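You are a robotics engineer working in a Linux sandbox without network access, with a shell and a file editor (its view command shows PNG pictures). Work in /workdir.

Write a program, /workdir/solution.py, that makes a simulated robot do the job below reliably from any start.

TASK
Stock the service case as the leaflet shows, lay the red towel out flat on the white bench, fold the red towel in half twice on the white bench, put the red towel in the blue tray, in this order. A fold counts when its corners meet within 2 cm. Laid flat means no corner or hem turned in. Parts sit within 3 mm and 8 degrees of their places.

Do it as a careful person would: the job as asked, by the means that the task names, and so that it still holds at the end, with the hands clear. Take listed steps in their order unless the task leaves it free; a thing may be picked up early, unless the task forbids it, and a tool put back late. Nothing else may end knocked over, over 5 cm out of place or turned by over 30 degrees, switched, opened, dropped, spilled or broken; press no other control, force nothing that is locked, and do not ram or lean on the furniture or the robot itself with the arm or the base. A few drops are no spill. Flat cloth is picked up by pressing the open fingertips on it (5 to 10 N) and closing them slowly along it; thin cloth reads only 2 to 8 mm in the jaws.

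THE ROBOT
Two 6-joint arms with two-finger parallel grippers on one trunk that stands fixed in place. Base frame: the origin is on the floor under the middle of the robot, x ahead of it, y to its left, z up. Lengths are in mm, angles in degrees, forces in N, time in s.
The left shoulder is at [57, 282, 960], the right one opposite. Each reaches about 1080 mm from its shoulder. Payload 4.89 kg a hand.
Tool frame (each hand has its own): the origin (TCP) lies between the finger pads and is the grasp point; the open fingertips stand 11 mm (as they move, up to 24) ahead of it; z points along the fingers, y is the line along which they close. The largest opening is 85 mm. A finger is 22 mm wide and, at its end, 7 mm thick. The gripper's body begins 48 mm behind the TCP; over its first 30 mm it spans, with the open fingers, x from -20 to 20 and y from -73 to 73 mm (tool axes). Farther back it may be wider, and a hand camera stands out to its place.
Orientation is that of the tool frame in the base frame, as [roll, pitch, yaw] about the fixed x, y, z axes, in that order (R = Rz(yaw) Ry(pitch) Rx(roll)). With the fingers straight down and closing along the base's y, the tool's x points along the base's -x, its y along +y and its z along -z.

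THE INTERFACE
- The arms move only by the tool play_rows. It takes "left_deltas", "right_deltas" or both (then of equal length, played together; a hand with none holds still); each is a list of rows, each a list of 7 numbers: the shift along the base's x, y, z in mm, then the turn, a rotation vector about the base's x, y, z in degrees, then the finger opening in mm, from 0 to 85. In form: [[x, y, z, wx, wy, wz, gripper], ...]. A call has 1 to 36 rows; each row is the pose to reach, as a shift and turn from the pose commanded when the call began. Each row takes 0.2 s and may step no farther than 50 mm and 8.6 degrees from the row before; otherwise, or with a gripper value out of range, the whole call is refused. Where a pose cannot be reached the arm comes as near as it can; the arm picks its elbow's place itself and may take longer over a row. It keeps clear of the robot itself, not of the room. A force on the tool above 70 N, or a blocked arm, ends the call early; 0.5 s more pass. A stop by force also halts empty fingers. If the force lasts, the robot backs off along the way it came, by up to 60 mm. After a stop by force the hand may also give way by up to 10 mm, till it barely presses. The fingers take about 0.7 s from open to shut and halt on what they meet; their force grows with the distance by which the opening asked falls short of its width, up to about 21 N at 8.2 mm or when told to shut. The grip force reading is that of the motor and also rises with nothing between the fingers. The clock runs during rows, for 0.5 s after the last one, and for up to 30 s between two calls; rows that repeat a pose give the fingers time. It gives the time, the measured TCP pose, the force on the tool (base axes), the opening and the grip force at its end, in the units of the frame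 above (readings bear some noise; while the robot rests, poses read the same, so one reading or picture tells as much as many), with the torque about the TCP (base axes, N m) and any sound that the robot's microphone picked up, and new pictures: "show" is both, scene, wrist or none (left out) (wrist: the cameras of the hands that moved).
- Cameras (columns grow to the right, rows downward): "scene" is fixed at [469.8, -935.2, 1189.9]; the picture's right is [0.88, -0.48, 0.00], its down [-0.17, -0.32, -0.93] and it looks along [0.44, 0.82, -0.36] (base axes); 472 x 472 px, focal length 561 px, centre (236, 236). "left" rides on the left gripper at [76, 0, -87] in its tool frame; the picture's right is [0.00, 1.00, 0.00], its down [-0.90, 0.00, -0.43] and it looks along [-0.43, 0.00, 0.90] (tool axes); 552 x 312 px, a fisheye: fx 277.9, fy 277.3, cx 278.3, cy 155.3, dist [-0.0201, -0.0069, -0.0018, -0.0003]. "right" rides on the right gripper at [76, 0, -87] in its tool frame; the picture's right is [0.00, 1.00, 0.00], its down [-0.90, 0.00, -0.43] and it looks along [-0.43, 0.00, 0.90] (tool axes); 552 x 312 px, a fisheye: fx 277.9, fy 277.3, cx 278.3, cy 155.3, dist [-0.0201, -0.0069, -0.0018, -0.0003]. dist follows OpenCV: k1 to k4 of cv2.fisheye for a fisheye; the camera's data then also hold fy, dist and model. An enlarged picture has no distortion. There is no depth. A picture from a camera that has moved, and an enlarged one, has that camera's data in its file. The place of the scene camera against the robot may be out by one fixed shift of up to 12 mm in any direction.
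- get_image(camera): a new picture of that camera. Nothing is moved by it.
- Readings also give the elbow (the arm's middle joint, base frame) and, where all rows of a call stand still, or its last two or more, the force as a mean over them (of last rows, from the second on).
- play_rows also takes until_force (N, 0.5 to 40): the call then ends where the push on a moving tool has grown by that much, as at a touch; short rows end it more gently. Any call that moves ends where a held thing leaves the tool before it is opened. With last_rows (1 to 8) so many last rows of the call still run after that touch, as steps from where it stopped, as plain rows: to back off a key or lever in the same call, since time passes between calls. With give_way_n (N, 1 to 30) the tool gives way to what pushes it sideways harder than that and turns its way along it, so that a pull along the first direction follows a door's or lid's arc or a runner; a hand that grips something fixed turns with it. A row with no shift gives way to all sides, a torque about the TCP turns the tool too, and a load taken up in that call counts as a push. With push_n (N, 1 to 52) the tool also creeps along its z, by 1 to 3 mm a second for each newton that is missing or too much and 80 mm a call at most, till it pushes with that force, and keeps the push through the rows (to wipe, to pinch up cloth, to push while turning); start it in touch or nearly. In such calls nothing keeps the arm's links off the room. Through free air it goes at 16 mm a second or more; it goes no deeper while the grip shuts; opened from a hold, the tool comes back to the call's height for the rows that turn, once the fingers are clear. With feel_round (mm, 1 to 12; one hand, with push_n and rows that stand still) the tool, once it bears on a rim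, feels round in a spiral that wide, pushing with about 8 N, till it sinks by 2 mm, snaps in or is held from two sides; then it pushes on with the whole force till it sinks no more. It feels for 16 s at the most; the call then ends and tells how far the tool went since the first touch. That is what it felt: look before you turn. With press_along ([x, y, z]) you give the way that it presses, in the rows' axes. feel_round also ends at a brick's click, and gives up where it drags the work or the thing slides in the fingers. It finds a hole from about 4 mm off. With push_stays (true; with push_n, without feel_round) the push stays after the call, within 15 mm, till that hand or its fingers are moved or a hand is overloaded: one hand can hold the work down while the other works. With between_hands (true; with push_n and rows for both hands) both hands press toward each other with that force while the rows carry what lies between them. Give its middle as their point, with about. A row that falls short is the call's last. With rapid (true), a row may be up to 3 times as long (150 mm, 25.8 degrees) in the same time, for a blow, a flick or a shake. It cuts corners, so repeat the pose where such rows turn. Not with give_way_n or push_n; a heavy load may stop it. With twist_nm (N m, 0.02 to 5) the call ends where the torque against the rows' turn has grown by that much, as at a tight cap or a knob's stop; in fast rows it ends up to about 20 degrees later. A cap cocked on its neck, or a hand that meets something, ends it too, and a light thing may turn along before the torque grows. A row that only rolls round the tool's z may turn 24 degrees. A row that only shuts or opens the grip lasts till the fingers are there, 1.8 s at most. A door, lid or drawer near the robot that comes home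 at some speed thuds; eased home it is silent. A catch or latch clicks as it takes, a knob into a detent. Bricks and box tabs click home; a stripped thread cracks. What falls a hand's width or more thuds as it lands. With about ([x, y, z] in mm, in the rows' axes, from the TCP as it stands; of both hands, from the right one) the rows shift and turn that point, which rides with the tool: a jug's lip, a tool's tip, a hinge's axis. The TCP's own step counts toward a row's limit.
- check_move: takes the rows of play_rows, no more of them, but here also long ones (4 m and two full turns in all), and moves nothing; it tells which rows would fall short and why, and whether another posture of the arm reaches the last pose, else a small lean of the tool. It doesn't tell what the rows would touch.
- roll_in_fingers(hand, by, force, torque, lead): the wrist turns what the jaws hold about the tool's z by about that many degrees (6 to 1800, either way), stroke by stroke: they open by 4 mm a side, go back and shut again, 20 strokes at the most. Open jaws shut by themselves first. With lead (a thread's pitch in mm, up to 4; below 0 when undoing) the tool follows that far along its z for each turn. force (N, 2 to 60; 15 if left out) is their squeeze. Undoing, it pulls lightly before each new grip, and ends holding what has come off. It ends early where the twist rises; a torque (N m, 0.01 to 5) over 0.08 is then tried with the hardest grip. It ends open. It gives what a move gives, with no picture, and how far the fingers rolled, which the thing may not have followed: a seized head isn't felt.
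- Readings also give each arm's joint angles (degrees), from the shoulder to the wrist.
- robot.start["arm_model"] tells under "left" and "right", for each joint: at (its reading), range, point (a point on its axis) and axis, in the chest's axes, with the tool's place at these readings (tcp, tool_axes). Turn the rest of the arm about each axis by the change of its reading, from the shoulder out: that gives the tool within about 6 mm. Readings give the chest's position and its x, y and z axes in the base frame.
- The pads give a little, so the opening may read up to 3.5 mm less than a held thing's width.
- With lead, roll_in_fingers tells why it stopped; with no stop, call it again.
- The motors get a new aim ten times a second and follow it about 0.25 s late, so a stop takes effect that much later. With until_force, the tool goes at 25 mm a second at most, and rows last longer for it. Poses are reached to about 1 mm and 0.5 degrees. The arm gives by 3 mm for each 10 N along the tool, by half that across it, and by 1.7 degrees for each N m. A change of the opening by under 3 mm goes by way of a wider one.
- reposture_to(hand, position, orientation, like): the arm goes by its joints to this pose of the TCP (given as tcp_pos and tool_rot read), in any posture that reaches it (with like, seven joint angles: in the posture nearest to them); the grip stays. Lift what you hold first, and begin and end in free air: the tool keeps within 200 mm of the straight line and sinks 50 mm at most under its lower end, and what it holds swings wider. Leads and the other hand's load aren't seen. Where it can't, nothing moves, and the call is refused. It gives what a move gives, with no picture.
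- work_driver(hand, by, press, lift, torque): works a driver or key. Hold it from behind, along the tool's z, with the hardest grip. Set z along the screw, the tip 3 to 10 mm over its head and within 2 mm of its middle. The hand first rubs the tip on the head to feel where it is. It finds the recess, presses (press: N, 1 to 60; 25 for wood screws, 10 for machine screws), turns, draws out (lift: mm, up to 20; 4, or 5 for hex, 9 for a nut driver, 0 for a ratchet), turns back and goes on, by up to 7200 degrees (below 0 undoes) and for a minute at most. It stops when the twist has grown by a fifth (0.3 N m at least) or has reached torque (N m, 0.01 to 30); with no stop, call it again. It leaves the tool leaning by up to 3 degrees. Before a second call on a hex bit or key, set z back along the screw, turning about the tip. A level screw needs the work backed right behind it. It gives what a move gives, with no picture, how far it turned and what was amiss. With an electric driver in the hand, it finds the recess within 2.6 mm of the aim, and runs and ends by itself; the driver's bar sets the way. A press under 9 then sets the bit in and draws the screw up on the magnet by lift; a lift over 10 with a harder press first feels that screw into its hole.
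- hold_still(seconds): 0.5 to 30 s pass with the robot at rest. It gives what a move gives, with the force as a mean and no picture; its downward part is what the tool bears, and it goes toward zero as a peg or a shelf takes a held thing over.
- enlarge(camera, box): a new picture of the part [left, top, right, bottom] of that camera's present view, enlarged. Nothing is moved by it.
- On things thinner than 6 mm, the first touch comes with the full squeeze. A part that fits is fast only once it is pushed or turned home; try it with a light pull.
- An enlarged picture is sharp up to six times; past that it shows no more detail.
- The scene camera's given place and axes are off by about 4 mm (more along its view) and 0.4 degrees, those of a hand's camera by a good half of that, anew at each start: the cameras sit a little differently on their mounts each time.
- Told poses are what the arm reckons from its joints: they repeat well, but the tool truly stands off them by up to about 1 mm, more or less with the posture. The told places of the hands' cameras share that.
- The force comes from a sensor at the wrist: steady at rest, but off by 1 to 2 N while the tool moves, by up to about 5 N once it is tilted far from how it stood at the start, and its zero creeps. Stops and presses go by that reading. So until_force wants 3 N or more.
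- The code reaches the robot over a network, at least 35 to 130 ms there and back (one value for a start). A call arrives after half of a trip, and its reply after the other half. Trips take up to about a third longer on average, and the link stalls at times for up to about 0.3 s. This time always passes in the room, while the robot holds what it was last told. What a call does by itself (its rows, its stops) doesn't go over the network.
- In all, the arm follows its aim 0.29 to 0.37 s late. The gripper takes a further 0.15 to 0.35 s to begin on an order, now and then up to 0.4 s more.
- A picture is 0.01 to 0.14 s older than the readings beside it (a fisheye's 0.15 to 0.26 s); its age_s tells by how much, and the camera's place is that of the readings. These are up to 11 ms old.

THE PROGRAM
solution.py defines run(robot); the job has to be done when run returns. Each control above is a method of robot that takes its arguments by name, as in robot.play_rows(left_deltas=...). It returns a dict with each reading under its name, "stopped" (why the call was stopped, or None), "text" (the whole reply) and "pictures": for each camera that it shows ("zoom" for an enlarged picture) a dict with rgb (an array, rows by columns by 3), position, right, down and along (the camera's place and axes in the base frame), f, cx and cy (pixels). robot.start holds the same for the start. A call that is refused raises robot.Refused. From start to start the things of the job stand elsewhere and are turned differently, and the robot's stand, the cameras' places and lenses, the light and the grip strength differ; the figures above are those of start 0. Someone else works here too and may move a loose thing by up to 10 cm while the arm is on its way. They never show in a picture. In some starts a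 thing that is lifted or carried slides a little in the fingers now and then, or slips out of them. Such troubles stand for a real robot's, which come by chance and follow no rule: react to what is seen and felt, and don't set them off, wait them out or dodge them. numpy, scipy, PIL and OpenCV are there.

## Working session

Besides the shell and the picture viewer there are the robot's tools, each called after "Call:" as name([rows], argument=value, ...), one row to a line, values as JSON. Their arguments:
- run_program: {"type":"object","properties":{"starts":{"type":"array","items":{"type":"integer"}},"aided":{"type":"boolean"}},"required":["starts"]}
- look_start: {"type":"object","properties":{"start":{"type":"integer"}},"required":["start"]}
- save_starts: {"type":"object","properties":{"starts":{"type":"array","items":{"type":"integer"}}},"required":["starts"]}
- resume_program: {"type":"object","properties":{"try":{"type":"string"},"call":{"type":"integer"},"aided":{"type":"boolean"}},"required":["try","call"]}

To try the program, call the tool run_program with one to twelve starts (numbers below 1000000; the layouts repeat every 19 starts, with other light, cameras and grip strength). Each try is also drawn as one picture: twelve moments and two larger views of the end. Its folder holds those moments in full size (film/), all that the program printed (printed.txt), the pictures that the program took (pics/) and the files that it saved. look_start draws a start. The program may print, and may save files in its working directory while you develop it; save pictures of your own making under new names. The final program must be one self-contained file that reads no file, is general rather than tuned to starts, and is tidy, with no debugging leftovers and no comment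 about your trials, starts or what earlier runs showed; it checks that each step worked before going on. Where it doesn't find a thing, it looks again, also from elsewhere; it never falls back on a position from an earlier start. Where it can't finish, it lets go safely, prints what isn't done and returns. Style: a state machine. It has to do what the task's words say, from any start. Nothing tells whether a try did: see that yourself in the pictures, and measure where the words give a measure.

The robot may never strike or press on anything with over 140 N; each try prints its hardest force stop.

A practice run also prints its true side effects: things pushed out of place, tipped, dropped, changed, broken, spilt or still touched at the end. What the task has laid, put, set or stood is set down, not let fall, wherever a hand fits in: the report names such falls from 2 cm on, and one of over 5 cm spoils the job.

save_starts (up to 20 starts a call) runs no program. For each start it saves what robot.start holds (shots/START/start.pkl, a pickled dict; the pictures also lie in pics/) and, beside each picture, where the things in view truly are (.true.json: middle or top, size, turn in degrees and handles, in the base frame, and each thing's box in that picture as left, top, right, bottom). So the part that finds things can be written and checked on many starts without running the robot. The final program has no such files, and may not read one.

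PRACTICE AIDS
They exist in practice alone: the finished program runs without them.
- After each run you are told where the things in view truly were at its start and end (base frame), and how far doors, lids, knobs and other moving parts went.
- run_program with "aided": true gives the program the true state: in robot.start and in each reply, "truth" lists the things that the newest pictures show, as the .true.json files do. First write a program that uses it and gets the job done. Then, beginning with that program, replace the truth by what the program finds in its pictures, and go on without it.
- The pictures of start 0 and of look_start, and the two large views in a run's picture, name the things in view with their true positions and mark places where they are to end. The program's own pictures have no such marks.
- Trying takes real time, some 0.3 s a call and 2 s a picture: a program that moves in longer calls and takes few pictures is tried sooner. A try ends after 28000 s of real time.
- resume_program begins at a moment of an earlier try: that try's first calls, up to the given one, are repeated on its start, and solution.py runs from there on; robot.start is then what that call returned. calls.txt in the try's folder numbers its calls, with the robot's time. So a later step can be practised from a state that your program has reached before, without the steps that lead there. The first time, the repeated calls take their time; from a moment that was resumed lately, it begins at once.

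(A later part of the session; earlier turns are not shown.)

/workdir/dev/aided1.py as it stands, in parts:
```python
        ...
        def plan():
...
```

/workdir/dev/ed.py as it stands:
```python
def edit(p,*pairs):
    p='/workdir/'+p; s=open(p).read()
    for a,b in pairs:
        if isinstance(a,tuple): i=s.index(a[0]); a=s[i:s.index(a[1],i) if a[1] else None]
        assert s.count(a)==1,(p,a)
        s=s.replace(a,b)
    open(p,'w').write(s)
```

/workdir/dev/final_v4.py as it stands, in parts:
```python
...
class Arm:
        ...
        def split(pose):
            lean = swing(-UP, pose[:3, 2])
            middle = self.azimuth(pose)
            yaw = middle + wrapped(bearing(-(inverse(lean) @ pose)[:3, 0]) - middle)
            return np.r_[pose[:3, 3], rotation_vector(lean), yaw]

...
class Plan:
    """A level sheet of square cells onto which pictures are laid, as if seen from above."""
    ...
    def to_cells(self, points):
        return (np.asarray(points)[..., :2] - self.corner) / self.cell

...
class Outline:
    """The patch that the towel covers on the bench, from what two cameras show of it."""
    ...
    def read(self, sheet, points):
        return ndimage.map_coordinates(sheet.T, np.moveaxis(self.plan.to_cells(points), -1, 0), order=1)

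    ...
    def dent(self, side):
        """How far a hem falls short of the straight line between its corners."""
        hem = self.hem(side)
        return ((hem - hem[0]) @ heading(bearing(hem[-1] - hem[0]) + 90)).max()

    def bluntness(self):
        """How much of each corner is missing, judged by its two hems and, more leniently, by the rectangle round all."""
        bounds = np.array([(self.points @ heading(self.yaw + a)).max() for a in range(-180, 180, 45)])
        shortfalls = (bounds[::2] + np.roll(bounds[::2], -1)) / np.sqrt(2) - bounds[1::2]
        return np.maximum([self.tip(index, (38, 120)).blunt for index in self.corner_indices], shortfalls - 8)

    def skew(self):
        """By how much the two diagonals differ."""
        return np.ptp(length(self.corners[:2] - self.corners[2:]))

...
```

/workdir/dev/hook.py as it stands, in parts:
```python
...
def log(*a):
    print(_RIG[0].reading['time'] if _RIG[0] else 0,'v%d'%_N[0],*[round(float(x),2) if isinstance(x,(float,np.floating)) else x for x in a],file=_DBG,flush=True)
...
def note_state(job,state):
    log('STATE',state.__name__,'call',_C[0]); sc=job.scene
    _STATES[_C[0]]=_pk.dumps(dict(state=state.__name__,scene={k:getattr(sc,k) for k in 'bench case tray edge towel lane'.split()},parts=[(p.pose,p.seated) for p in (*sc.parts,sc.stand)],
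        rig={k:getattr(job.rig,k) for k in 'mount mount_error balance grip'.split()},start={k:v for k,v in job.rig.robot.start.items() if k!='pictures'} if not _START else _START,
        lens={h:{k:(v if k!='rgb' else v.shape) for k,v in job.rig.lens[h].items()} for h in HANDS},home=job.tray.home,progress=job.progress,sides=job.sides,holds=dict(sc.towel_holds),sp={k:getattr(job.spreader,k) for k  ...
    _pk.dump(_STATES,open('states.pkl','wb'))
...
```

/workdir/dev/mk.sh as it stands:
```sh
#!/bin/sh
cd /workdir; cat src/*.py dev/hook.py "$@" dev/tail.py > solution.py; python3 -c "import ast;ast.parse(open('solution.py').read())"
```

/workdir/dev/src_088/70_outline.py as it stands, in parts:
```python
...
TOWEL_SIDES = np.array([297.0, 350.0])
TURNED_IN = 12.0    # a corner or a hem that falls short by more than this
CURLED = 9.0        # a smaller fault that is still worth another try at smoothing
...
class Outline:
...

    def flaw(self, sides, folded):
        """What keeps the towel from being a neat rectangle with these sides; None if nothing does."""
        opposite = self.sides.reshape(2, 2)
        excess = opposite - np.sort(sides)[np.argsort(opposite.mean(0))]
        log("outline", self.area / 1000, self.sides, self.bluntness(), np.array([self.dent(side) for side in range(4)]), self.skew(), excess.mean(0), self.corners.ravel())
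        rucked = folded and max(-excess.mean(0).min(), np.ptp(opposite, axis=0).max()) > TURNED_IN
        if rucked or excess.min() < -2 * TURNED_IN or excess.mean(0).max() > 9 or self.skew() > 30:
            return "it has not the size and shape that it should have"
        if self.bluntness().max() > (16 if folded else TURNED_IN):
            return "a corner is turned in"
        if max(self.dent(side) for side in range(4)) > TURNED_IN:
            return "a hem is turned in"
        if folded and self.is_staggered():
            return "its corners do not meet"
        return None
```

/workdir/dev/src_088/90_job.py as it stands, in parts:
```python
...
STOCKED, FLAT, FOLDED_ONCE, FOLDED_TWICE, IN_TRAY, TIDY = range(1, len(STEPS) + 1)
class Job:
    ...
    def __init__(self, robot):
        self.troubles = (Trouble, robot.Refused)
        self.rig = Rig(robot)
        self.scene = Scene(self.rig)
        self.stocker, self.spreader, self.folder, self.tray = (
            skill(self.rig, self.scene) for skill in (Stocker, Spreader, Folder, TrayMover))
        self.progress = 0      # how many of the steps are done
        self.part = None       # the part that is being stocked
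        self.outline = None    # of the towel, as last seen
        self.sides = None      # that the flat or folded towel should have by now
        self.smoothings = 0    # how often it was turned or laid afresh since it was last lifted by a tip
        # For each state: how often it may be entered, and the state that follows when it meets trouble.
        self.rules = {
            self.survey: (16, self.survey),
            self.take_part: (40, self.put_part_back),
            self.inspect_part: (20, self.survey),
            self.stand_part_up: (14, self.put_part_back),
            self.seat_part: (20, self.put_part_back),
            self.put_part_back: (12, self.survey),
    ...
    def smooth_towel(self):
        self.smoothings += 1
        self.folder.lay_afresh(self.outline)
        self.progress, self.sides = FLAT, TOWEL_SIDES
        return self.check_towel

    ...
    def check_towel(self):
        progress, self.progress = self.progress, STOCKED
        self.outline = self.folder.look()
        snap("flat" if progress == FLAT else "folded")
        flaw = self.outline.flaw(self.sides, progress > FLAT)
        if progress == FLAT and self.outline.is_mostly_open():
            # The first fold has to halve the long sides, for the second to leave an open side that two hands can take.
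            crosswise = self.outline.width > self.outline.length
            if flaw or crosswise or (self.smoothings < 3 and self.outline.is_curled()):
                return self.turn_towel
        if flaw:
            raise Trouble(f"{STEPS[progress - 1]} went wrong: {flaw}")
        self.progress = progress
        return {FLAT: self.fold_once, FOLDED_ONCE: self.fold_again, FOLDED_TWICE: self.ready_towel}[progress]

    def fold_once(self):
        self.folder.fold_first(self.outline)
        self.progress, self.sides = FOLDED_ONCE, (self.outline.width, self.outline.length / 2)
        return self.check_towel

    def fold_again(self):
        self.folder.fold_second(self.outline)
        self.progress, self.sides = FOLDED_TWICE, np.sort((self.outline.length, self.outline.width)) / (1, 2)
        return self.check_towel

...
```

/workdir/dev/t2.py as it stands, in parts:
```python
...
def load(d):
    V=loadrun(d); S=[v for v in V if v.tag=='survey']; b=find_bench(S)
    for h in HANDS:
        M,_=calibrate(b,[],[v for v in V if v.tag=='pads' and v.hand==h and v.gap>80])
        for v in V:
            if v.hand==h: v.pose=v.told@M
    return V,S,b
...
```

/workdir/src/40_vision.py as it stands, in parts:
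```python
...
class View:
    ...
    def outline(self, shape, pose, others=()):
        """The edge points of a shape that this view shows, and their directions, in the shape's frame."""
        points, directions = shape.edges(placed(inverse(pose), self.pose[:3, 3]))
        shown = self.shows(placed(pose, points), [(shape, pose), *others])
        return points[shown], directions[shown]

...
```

View /workdir/v/m.png

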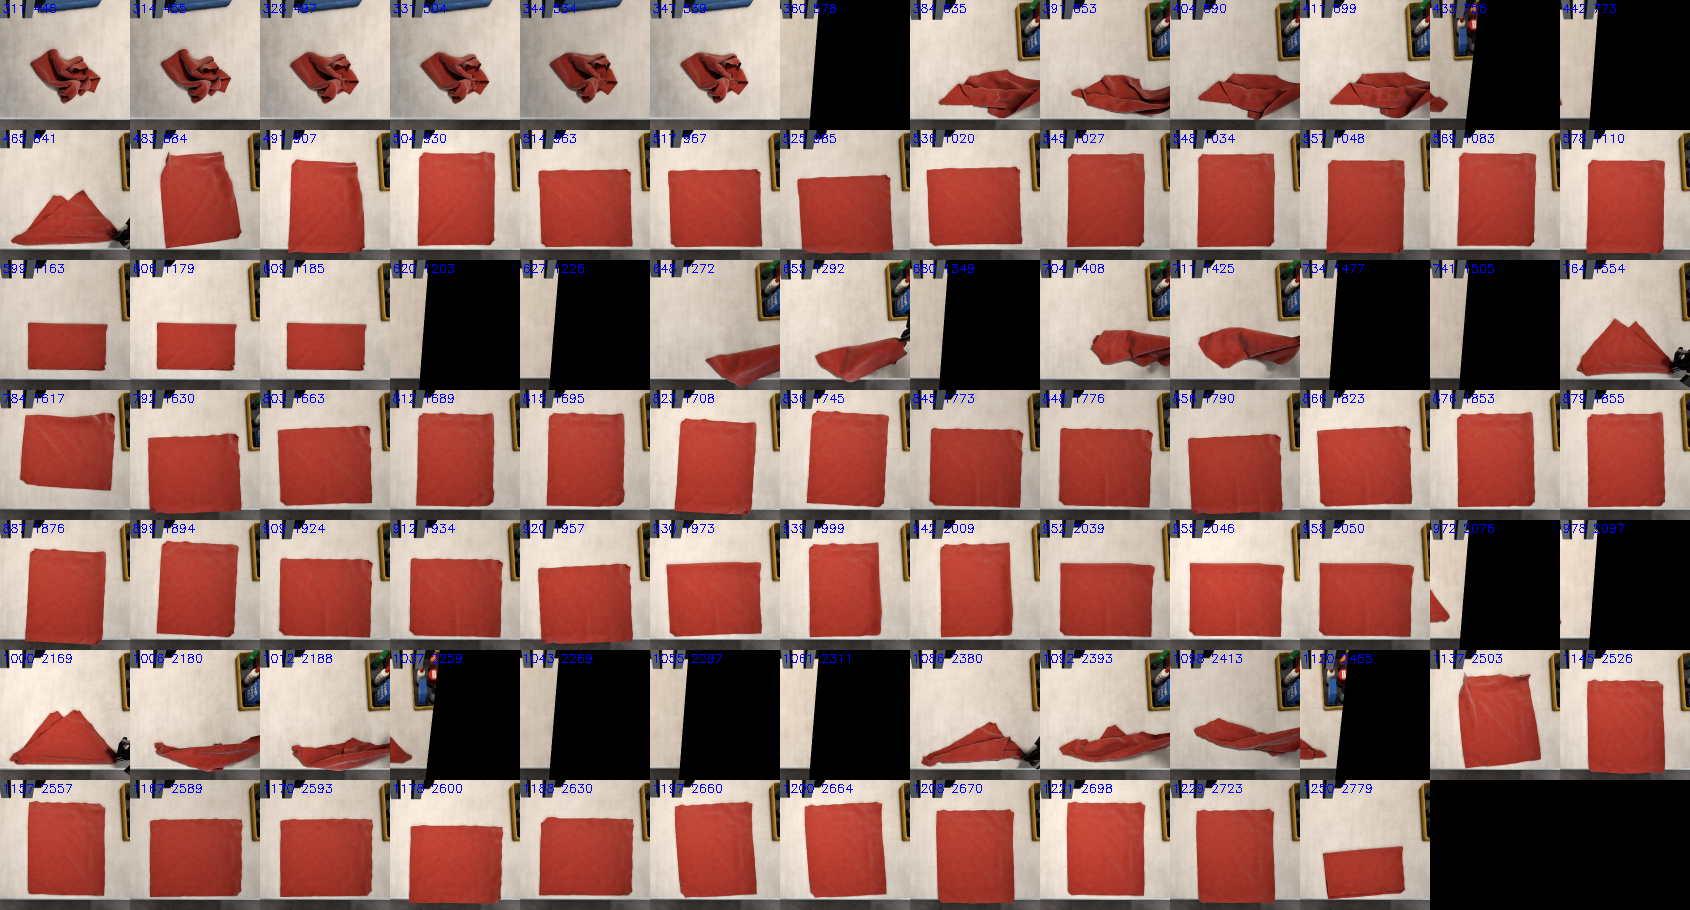

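```bash
cd /workdir && cat > dev/o2.py <<'E'
import sys,json,glob,os
exec(open('/workdir/dev/final_v4.py').read())
np.set_printoptions(precision=1,suppress=True)
d=glob.glob('/workdir/runs/'+sys.argv[1]+'*')[0]; ims=[]
for n in map(int,sys.argv[2].split(',')):
    cov=[]
    for k in (n,n+1):
        f=d+'/pics/%03d_zoom.png'%k; j=json.load(open(f[:-3]+'json')); p=np.array(j['position']); p=p*1000 if abs(p).max()<10 else p
        if k==n: plan=Plan(np.array([785,p[1]-190,742.]),np.array([250,300]),742.,1.0); y0=p[1]-190
        im=cv2.imread(f)
        X,Y=np.meshgrid(535+np.arange(500.),y0-300+np.arange(600.),indexing='ij'); P=np.stack([X,Y,X*0+742],-1)-p
        z=P@j['along']; o=cv2.remap(im,np.float32(P@j['right']/z*j['f']+j['cx']),np.float32(P@j['down']/z*j['f']+j['cy']),1).astype(float)
        cov.append((o[...,2]>1.6*o[...,1])&(o[...,2]>40))
    c=plan.to_cells(np.array([535+10,y0-300+200.]))
    tr=(lambda a:a.T) if c[0]<c[1] else (lambda a:a)
    O=Outline(plan,[tr(c) for c in cov],tr(o[...,2]))
    print(n,O.area/1000,O.sides,O.bluntness(),np.array([O.dent(s) for s in range(4)]),O.skew())
    m=np.int_(O.middle-(535,y0-300)); o=np.pad(o,((100,100),(100,100),(0,0)))
    ims.append(np.uint8(o[m[0]-100:m[0]+300,m[1]-100:m[1]+300][::-1,::-1]))
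cv2.imwrite('/workdir/v/m.png',np.hstack(ims))
E
python3 dev/o2.py 088_start176 504,569,599,1221,1250; ls runs/088_start176/pics | grep png | sort -n | tail -22 | tr '\n' ' '
```

```text
504 100.0776173004747 [345.5 271.2 350.2 275. ] [11.4  5.9  9.1  1.7] [0.  1.7 1.  0.2] 21.843028605737686
569 101.24971639380851 [346.3 276.3 350.8 274.6] [11.9  5.4  8.   2.7] [0.  0.8 0.  0.3] 18.959742261205633
599 50.81374390673064 [169.1 295.1 171.3 289.5] [5.1 0.3 1.  1.7] [0.  0.9 0.2 0. ] 0.80567672281245
1221 101.66268868211729 [348.6 280.6 337.7 290. ] [0.7 4.8 0.5 8. ] [0.  0.7 0.  0. ] 16.63140317013506
1250 51.30281141506722 [161.8 296.9 170.5 289.5] [8.9 0.2 0.7 7. ] [1. 0. 0. 0.] 0.17741866576938037
1245_zoom.png 1250_zoom.png 1251_zoom.png 1259_zoom.png 1260_zoom.png 1268_zoom.png 1269_zoom.png 1271_zoom.png 1272_zoom.png 1274_zoom.png 1275_zoom.png 1281_zoom.png 1282_zoom.png 1290_zoom.png 1291_zoom.png 1294_zoom.png 1302_zoom.png 1304_zoom.png 1305_zoom.png 1316_zoom.png 1318_zoom.png 1326_zoom.png 
```

View /workdir/v/m.png

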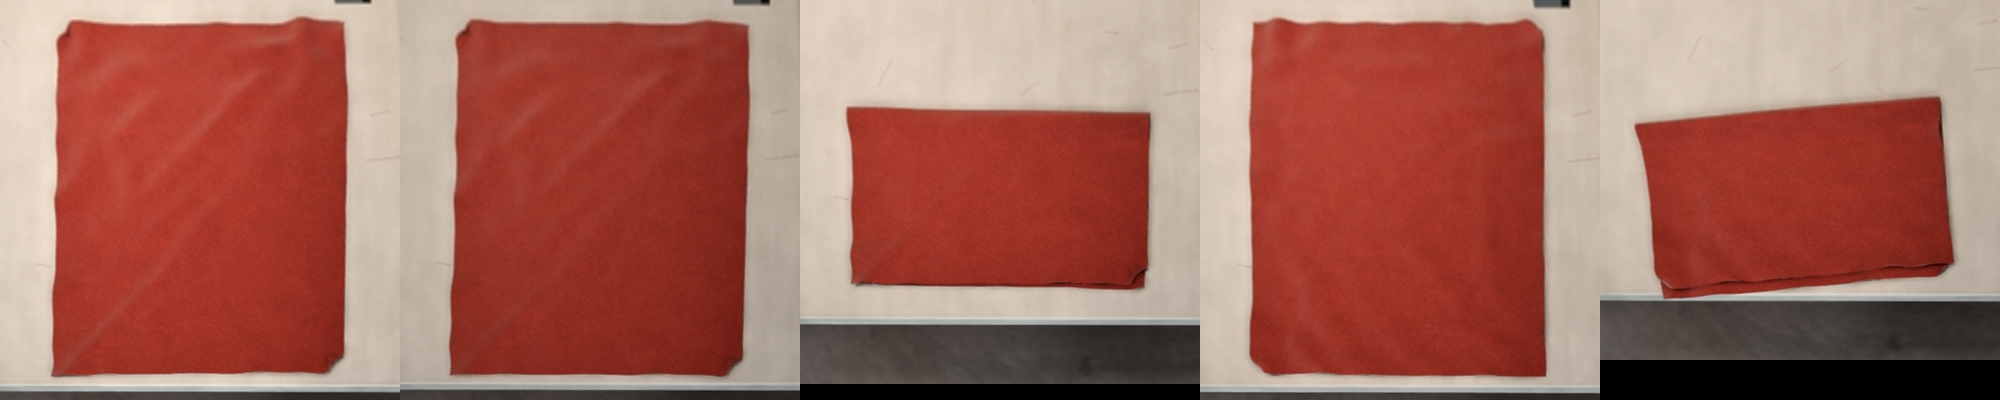

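```bash
cd /workdir && grep -lE "iron|stroke|pat\b|patted|uncurl|brush" dev/*.py runs/*/solution.py 2>/dev/null | tr '\n' ' '; echo; for f in $(grep -lE "def (iron|stroke|pat|uncurl|brush|flatten)" runs/*/solution.py | head -30); do echo $f $(grep -ohE "def (iron|stroke|pat|uncurl|brush|flatten)[a-z_]*" $f | sort -u | grep -v "path\|patches"); done | grep "def" | head; grep -l corner_state runs/*/solution.py; sed -n '484,492p' runs/088_start176/calls.txt; cat runs/088_start176/pics/569_zoom.json; ls shots | tr '\n' ' '
```

```text
dev/e12.py dev/stages.py runs/050_start16/solution.py runs/051_start16/solution.py runs/052_start107/solution.py runs/053_start107/solution.py runs/064_start62/solution.py runs/065_start59/solution.py runs/066_start62/solution.py runs/067_start62/solution.py runs/072_start83/solution.py runs/073_start83/solution.py runs/076_start84/solution.py runs/077_start84/solution.py runs/078_start84/solution.py 
runs/010_start1/solution.py def flatten
runs/011_start1/solution.py def flatten
runs/047_start107/solution.py
runs/048_start107/solution.py
runs/049_start107/solution.py
runs/050_start16/solution.py
runs/051_start16/solution.py
runs/052_start107/solution.py
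runs/053_start107/solution.py
runs/054_start109/solution.py
runs/055_start107/solution.py
runs/081_start155/solution.py
484 885.9 s play_rows
485 887.8 s play_rows
486 892.9 s play_rows
487 893.0 s enlarge
488 893.1 s enlarge
489 897.7 s play_rows
490 899.8 s play_rows
491 907.5 s play_rows
492 911.1 s play_rows
{"position": [511.5, 255.6, 1259.5], "right": [0.0038, 1.0, 0.0018], "down": [0.7926, -0.004, 0.6097], "along": [0.6097, -0.0009, -0.7926], "f": 435.4, "cx": 479.7, "cy": 425.3, "age_s": 0.2}0 1 10 107 109 11 12 13 14 15 155 16 17 18 19 2 3 4 5 6 7 8 9 
```

Call:
save_starts(starts=[176])

```text
shots/176: start.pkl, pics/000_scene.true.json, pics/000_right.true.json, pics/000_left.true.json
```

```bash
cd /workdir && cat dev/e12.py; for r in 047 048 049 050 051 052 053 054 055; do echo == $r; cut -c1-130 runs/${r}_*/printed.txt | head -7; done; sed -n '/^def run(robot)/,$p' runs/053_start107/solution.py | sed -n '/def corner_state/,$p' | sed -n '8,40p'
```

```text
def iron(job,o,k,start,wide,tilt,force):
    f,rig=job.folder,job.rig; hand='left' if k>=2 else 'right'
    d=heading(o.yaw+45+90*k); P=o.points; a,b=heading(o.yaw+90*k+180),heading(o.yaw+90*k+270)
    near=P[length(P-o.corners[k])<90]; c=a*(near@a).max()+b*(near@b).max()
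    def pose(s,h): return f.pressing_pose(hand,c+s*d,wrapped(bearing(d)+90,180),0.,h,turn(*(tilt*heading(bearing(d)+90))))
    f.come_down({hand:pose(start,2)},0.); rig.look_at(hand,np.append(c+20*d,745),35)
    gaps=[0.]*4+[*np.linspace(0,wide,10)]+[wide]*8
    rig.play({hand:[(shift(*(-d*g/2))@rig.pose(hand),g) for g in gaps]},push_n=force); rig.look_at(hand,np.append(c+20*d,745),35); print(_T['red towel']['own_corners'])
    rig.go({hand:[shift(z=30)@rig.pose(hand),pose(start,30)]},speed=60,rest=2); rig.look_at(hand,np.append(c+20*d,745),35)
def run(robot):
    job,state=resume_job(robot,RUN,CALL); f=job.folder; rig=job.rig
    o=corner_state(job,'start')
    for a in ((42,34,2,8),(42,42,0.5,20)):
        iron(job,o,1,*a); o=corner_state(job,a)
== 047
start blunt [ 1.5  3.9 17.5  2. ] z [2. 0. 0. 0.] true sides [295.1 334.4 280.5 357. ] 0.99
== 048
start blunt [ 1.1  2.7 18.5  2. ] z [2. 0. 0. 0.] true sides [295.1 334.4 280.5 357. ] 0.99
(22, 0) blunt [ 1.1  4.8 17.3  2.8] z [2. 0. 0. 0.] true sides [295.1 334.5 279.5 357. ] 0.99
(10, 22) blunt [ 0.9  3.5 16.9  2.8] z [2. 0. 0. 0.] true sides [295.1 335.4 280.4 357. ] 0.99
(10, 30) blunt [ 1.3  4.  11.3  1.8] z [2. 0. 0. 0.] true sides [295.1 335.5 279.4 357. ] 0.99
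== 049
start blunt [ 1.1  2.7 18.5  2. ] z [2. 0. 0. 0.] true sides [295.1 334.4 280.5 357. ] 0.99
(20, 90, (14.0, 40.0)) blunt [ 0.9  3.3 16.8  2.6] z [2. 0. 0. 0.] true sides [295.1 336.5 278.4 357. ] 0.99
(20, 0, (0.0, 0.0), 20, 6) blunt [ 1.4  2.1 15.4  1.9] z [2. 0. 0. 0.] true sides [295.1 333.5 279.5 357. ] 0.99
(20, 90, (20.0, 20.0), 20, 6) blunt [ 0.6  2.9 13.3  2.8] z [2. 0. 0. 0.] true sides [295.1 331.6 277.7 357. ] 0.99
== 050
start blunt [1.7 4.6 9.  0.3] z [ 1. 15.  3.  3.] true sides [352.4 282.3 356.  296. ] 1.0
1 blunt [0.7 2.7 7.6 0.5] z [ 1. 15.  3.  3.] true sides [352.4 282.3 355.  296. ] 1.0
2 blunt [0.8 1.3 5.  0.6] z [ 1. 15.  3.  3.] true sides [352.4 282.3 356.  296. ] 1.0
== 051
start blunt [2.  4.9 6.1 0.8] z [ 1. 15.  3.  3.] true sides [352.4 282.3 356.  296. ] 1.0
[[966.0, 173.0, 744.0], [610.0, 176.0, 744.0], [613.0, -121.0, 742.0], [968.0, -118.0, 741.0]]
(42, 34, 2, 8) blunt [0.5 1.2 7.9 0.5] z [ 1. 12.  3.  3.] true sides [353.3 285.1 356.  297. ] 1.0
[[980.0, 163.0, 744.0], [624.0, 163.0, 744.0], [628.0, -133.0, 742.0], [975.0, -121.0, 752.0]]
SHORT 596.6 ['stopped in row 5 (right hand): the held thing left the tool; the commanded pose is now the measured one'] stopped in
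CRASH Trouble('stopped in row 5 (right hand): the held thing left the tool; the commanded pose is now the measured one') [('run', 
== 052
start blunt [ 1.6  2.6 17.5  1.9] z [2. 0. 0. 0.] true sides [295.1 334.4 280.5 357. ] 0.99
combed blunt [ 9.   0.3  6.  19.9] z [-27.   2.   0. -17.] true sides [343.3 294.1 327.5 285.3] 0.96
laid blunt [2.2 2.2 1.5 4.2] z [4. 0. 1. 0.] true sides [354.6 297.2 352.2 287.4] 1.0
== 053
start blunt [ 1.4  3.  17.6  1.9] z [2. 0. 0. 0.] true sides [295.1 334.4 280.5 357. ] 0.99
turned blunt [ 2.5  0.5  6.4 12.4] z [0. 2. 0. 0.] true sides [357.  293.1 329.3 278.9] 0.99
laid blunt [0.4 0.4 3.  9. ] z [1. 1. 2. 0.] true sides [357.  297.  353.1 291. ] 1.0
== 054
 [622 279] bottom 607.0 top 621.5
 [645 268] bottom 619.5 top 645.0
 [669 255] bottom 620.0 top 668.5
 [691 235] bottom 620.0 top 690.5
 [713 215] bottom 620.0 top 712.5
 [736 195] bottom 619.5 top 735.0
 [758 176] bottom 619.5 top 757.0
== 055
fold_again: the lower corner of the fold is not to be seen
check_towel: the first fold went wrong: it has not the size and shape that it should have
The job is done.
def run(robot):
    job=fresh_job(robot,'045_start107'); f=job.folder; rig=job.rig
    o=corner_state(job,'start')
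    f.side_hem_to_edge(o,1,-10); o=corner_state(job,'turned')
    f.lay_afresh(o); o=corner_state(job,'laid')

_run=run
def run(robot):
    try: _run(robot)
    except Exception as e:
        import traceback
        print('CRASH',repr(e)[:200],[(f.name,f.lineno) for f in traceback.extract_tb(e.__traceback__)][-5:])
```

```bash
cd /workdir && cat > /tmp/e.py <<'E'
exec(open('dev/ed.py').read())
edit('src/70_outline.py',
('''    def flaw(self, sides, folded):
        """What keeps the towel from being a neat rectangle with these sides; None if nothing does."""
''','''    def flaw(self, folds):
        """What keeps the towel from being a neat rectangle, folded in half so many times; None if nothing does."""
        folded = folds > 0
        sides = TOWEL_SIDES / ((1, 1), (1, 2), (2, 2))[folds] - FOLD_LOSS * folded
'''),
('''TURNED_IN = 12.0 ''','''FOLD_LOSS = 3.0     # what the bends take up of a folded towel's sides
TURNED_IN = 12.0 '''))
edit('src/90_job.py',
('''        self.sides = None      # that the flat or folded towel should have by now
''',''),
('self.progress, self.sides = FLAT, TOWEL_SIDES','self.progress = FLAT'),
('self.outline.flaw(self.sides, progress > FLAT)','self.outline.flaw(progress - FLAT)'),
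('self.progress, self.sides = FOLDED_ONCE, (self.outline.width, self.outline.length / 2)','self.progress = FOLDED_ONCE'),
('self.progress, self.sides = FOLDED_TWICE, np.sort((self.outline.length, self.outline.width)) / (1, 2)','self.progress = FOLDED_TWICE'))
edit('dev/hook.py',('sides=job.sides,','sides=None,'))
E
python3 /tmp/e.py; grep -n "self.sides" src/90_job.py; python3 - <<'E'
import glob,re,numpy as np
for k,ref in((1,(172,294)),(2,(145.5,172))):
    E=[]
    for f in glob.glob('/workdir/runs/0[78][1357]_*/log.txt'):
        for l in open(f):
            w=l.split()
            if w[2]=='outline' and 90/2**k<float(w[3])<120/2**k:
                s=np.array(re.findall(r'\[(.*?)\]',l)[0].split(),float).reshape(2,2)
                if s.max()<320: E.append([*(np.sort(s.mean(0))-ref),np.ptp(s,axis=0).max()])
    E=np.array(E); print(k,len(E)); print(np.round(np.percentile(E,[0,5,50,95,100],axis=0).T,1))
E
sed -n '/def check_towel/,/def ready_towel/p;/def set_towel_down/,/def give_up/p' src/90_job.py; python3 dev/looks2.py 088_start189 130 13
```

```text
1 35
[[-3.2 -1.6  1.4  3.8  4.5]
 [-4.2 -2.4 -1.1  0.3  0.8]
 [ 1.5  2.1  4.5  6.4  6.9]]
2 42
[[-9.5 -5.4  1.8  4.3  4.5]
 [-8.2 -1.4  0.4  6.1  7.4]
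 [ 1.1  1.4  3.3  9.7 21.3]]
    def check_towel(self):
        progress, self.progress = self.progress, STOCKED
        self.outline = self.folder.look()
        snap("flat" if progress == FLAT else "folded")
        flaw = self.outline.flaw(progress - FLAT)
        if progress == FLAT and self.outline.is_mostly_open():
            # The first fold has to halve the long sides, for the second to leave an open side that two hands can take.
            crosswise = self.outline.width > self.outline.length
            if flaw or crosswise or (self.smoothings < 3 and self.outline.is_curled()):
                return self.turn_towel
        if flaw:
            raise Trouble(f"{STEPS[progress - 1]} went wrong: {flaw}")
        self.progress = progress
        return {FLAT: self.fold_once, FOLDED_ONCE: self.fold_again, FOLDED_TWICE: self.ready_towel}[progress]

    def fold_once(self):
        self.folder.fold_first(self.outline)
        self.progress = FOLDED_ONCE
        return self.check_towel

    def fold_again(self):
        self.folder.fold_second(self.outline)
        self.progress = FOLDED_TWICE
        return self.check_towel

    def ready_towel(self):
    def set_towel_down(self):
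        self.folder.set_down()
        return self.check_towel if self.progress >= FLAT else self.spread_towel

    def give_up(self):
65
```

View /workdir/v/m.png

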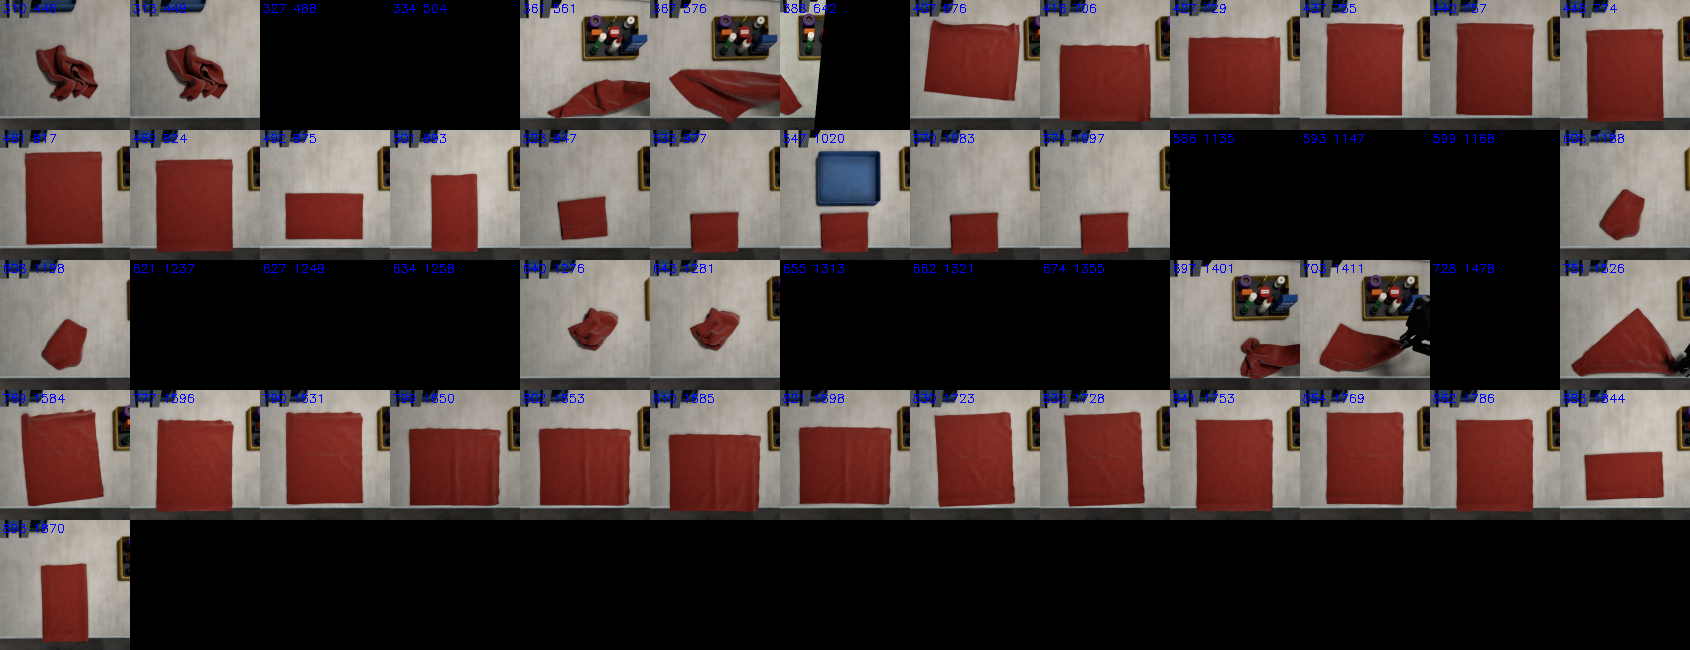

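```bash
cd /workdir && sed -i 's/^FOLD_LOSS = 3.0/FOLD_LOSS = 2.0/' src/70_outline.py && python3 dev/final.py && python3 dev/names.py solution.py | grep -v ^unused; diff dev/final_v4.py solution.py; cp solution.py dev/final_v5.py; rm -rf dev/src_089; cp -r src dev/src_089; sed -i 's/final_v4/final_v5/; s/O.skew())/O.skew(),[O.flaw(k) for k in range(3)])/' dev/o2.py; python3 dev/o2.py 088_start176 569,599
```

```text
2321 lines; longest 125
once __post_init__
1425a1426
> FOLD_LOSS = 2.0     # what the bends take up of a folded towel's sides
1559,1560c1560,1563
<     def flaw(self, sides, folded):
<         """What keeps the towel from being a neat rectangle with these sides; None if nothing does."""
---
>     def flaw(self, folds):
>         """What keeps the towel from being a neat rectangle, folded in half so many times; None if nothing does."""
>         folded = folds > 0
>         sides = TOWEL_SIDES / ((1, 1), (1, 2), (2, 2))[folds] - FOLD_LOSS * folded
2087d2089
<         self.sides = None      # that the flat or folded towel should have by now
2237c2239
<         self.progress, self.sides = FLAT, TOWEL_SIDES
---
>         self.progress = FLAT
2251c2253
<         flaw = self.outline.flaw(self.sides, progress > FLAT)
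---
>         flaw = self.outline.flaw(progress - FLAT)
2264c2266
<         self.progress, self.sides = FOLDED_ONCE, (self.outline.width, self.outline.length / 2)
---
>         self.progress = FOLDED_ONCE
2269c2271
<         self.progress, self.sides = FOLDED_TWICE, np.sort((self.outline.length, self.outline.width)) / (1, 2)
---
>         self.progress = FOLDED_TWICE
569 101.24971639380851 [346.3 276.3 350.8 274.6] [11.9  5.4  8.   2.7] [0.  0.8 0.  0.3] 18.959742261205633 [None, 'it has not the size and shape that it should have', 'it has not the size and shape that it should have']
599 50.81374390673064 [169.1 295.1 171.3 289.5] [5.1 0.3 1.  1.7] [0.  0.9 0.2 0. ] 0.80567672281245 ['it has not the size and shape that it should have', None, 'it has not the size and shape that it should have']
```

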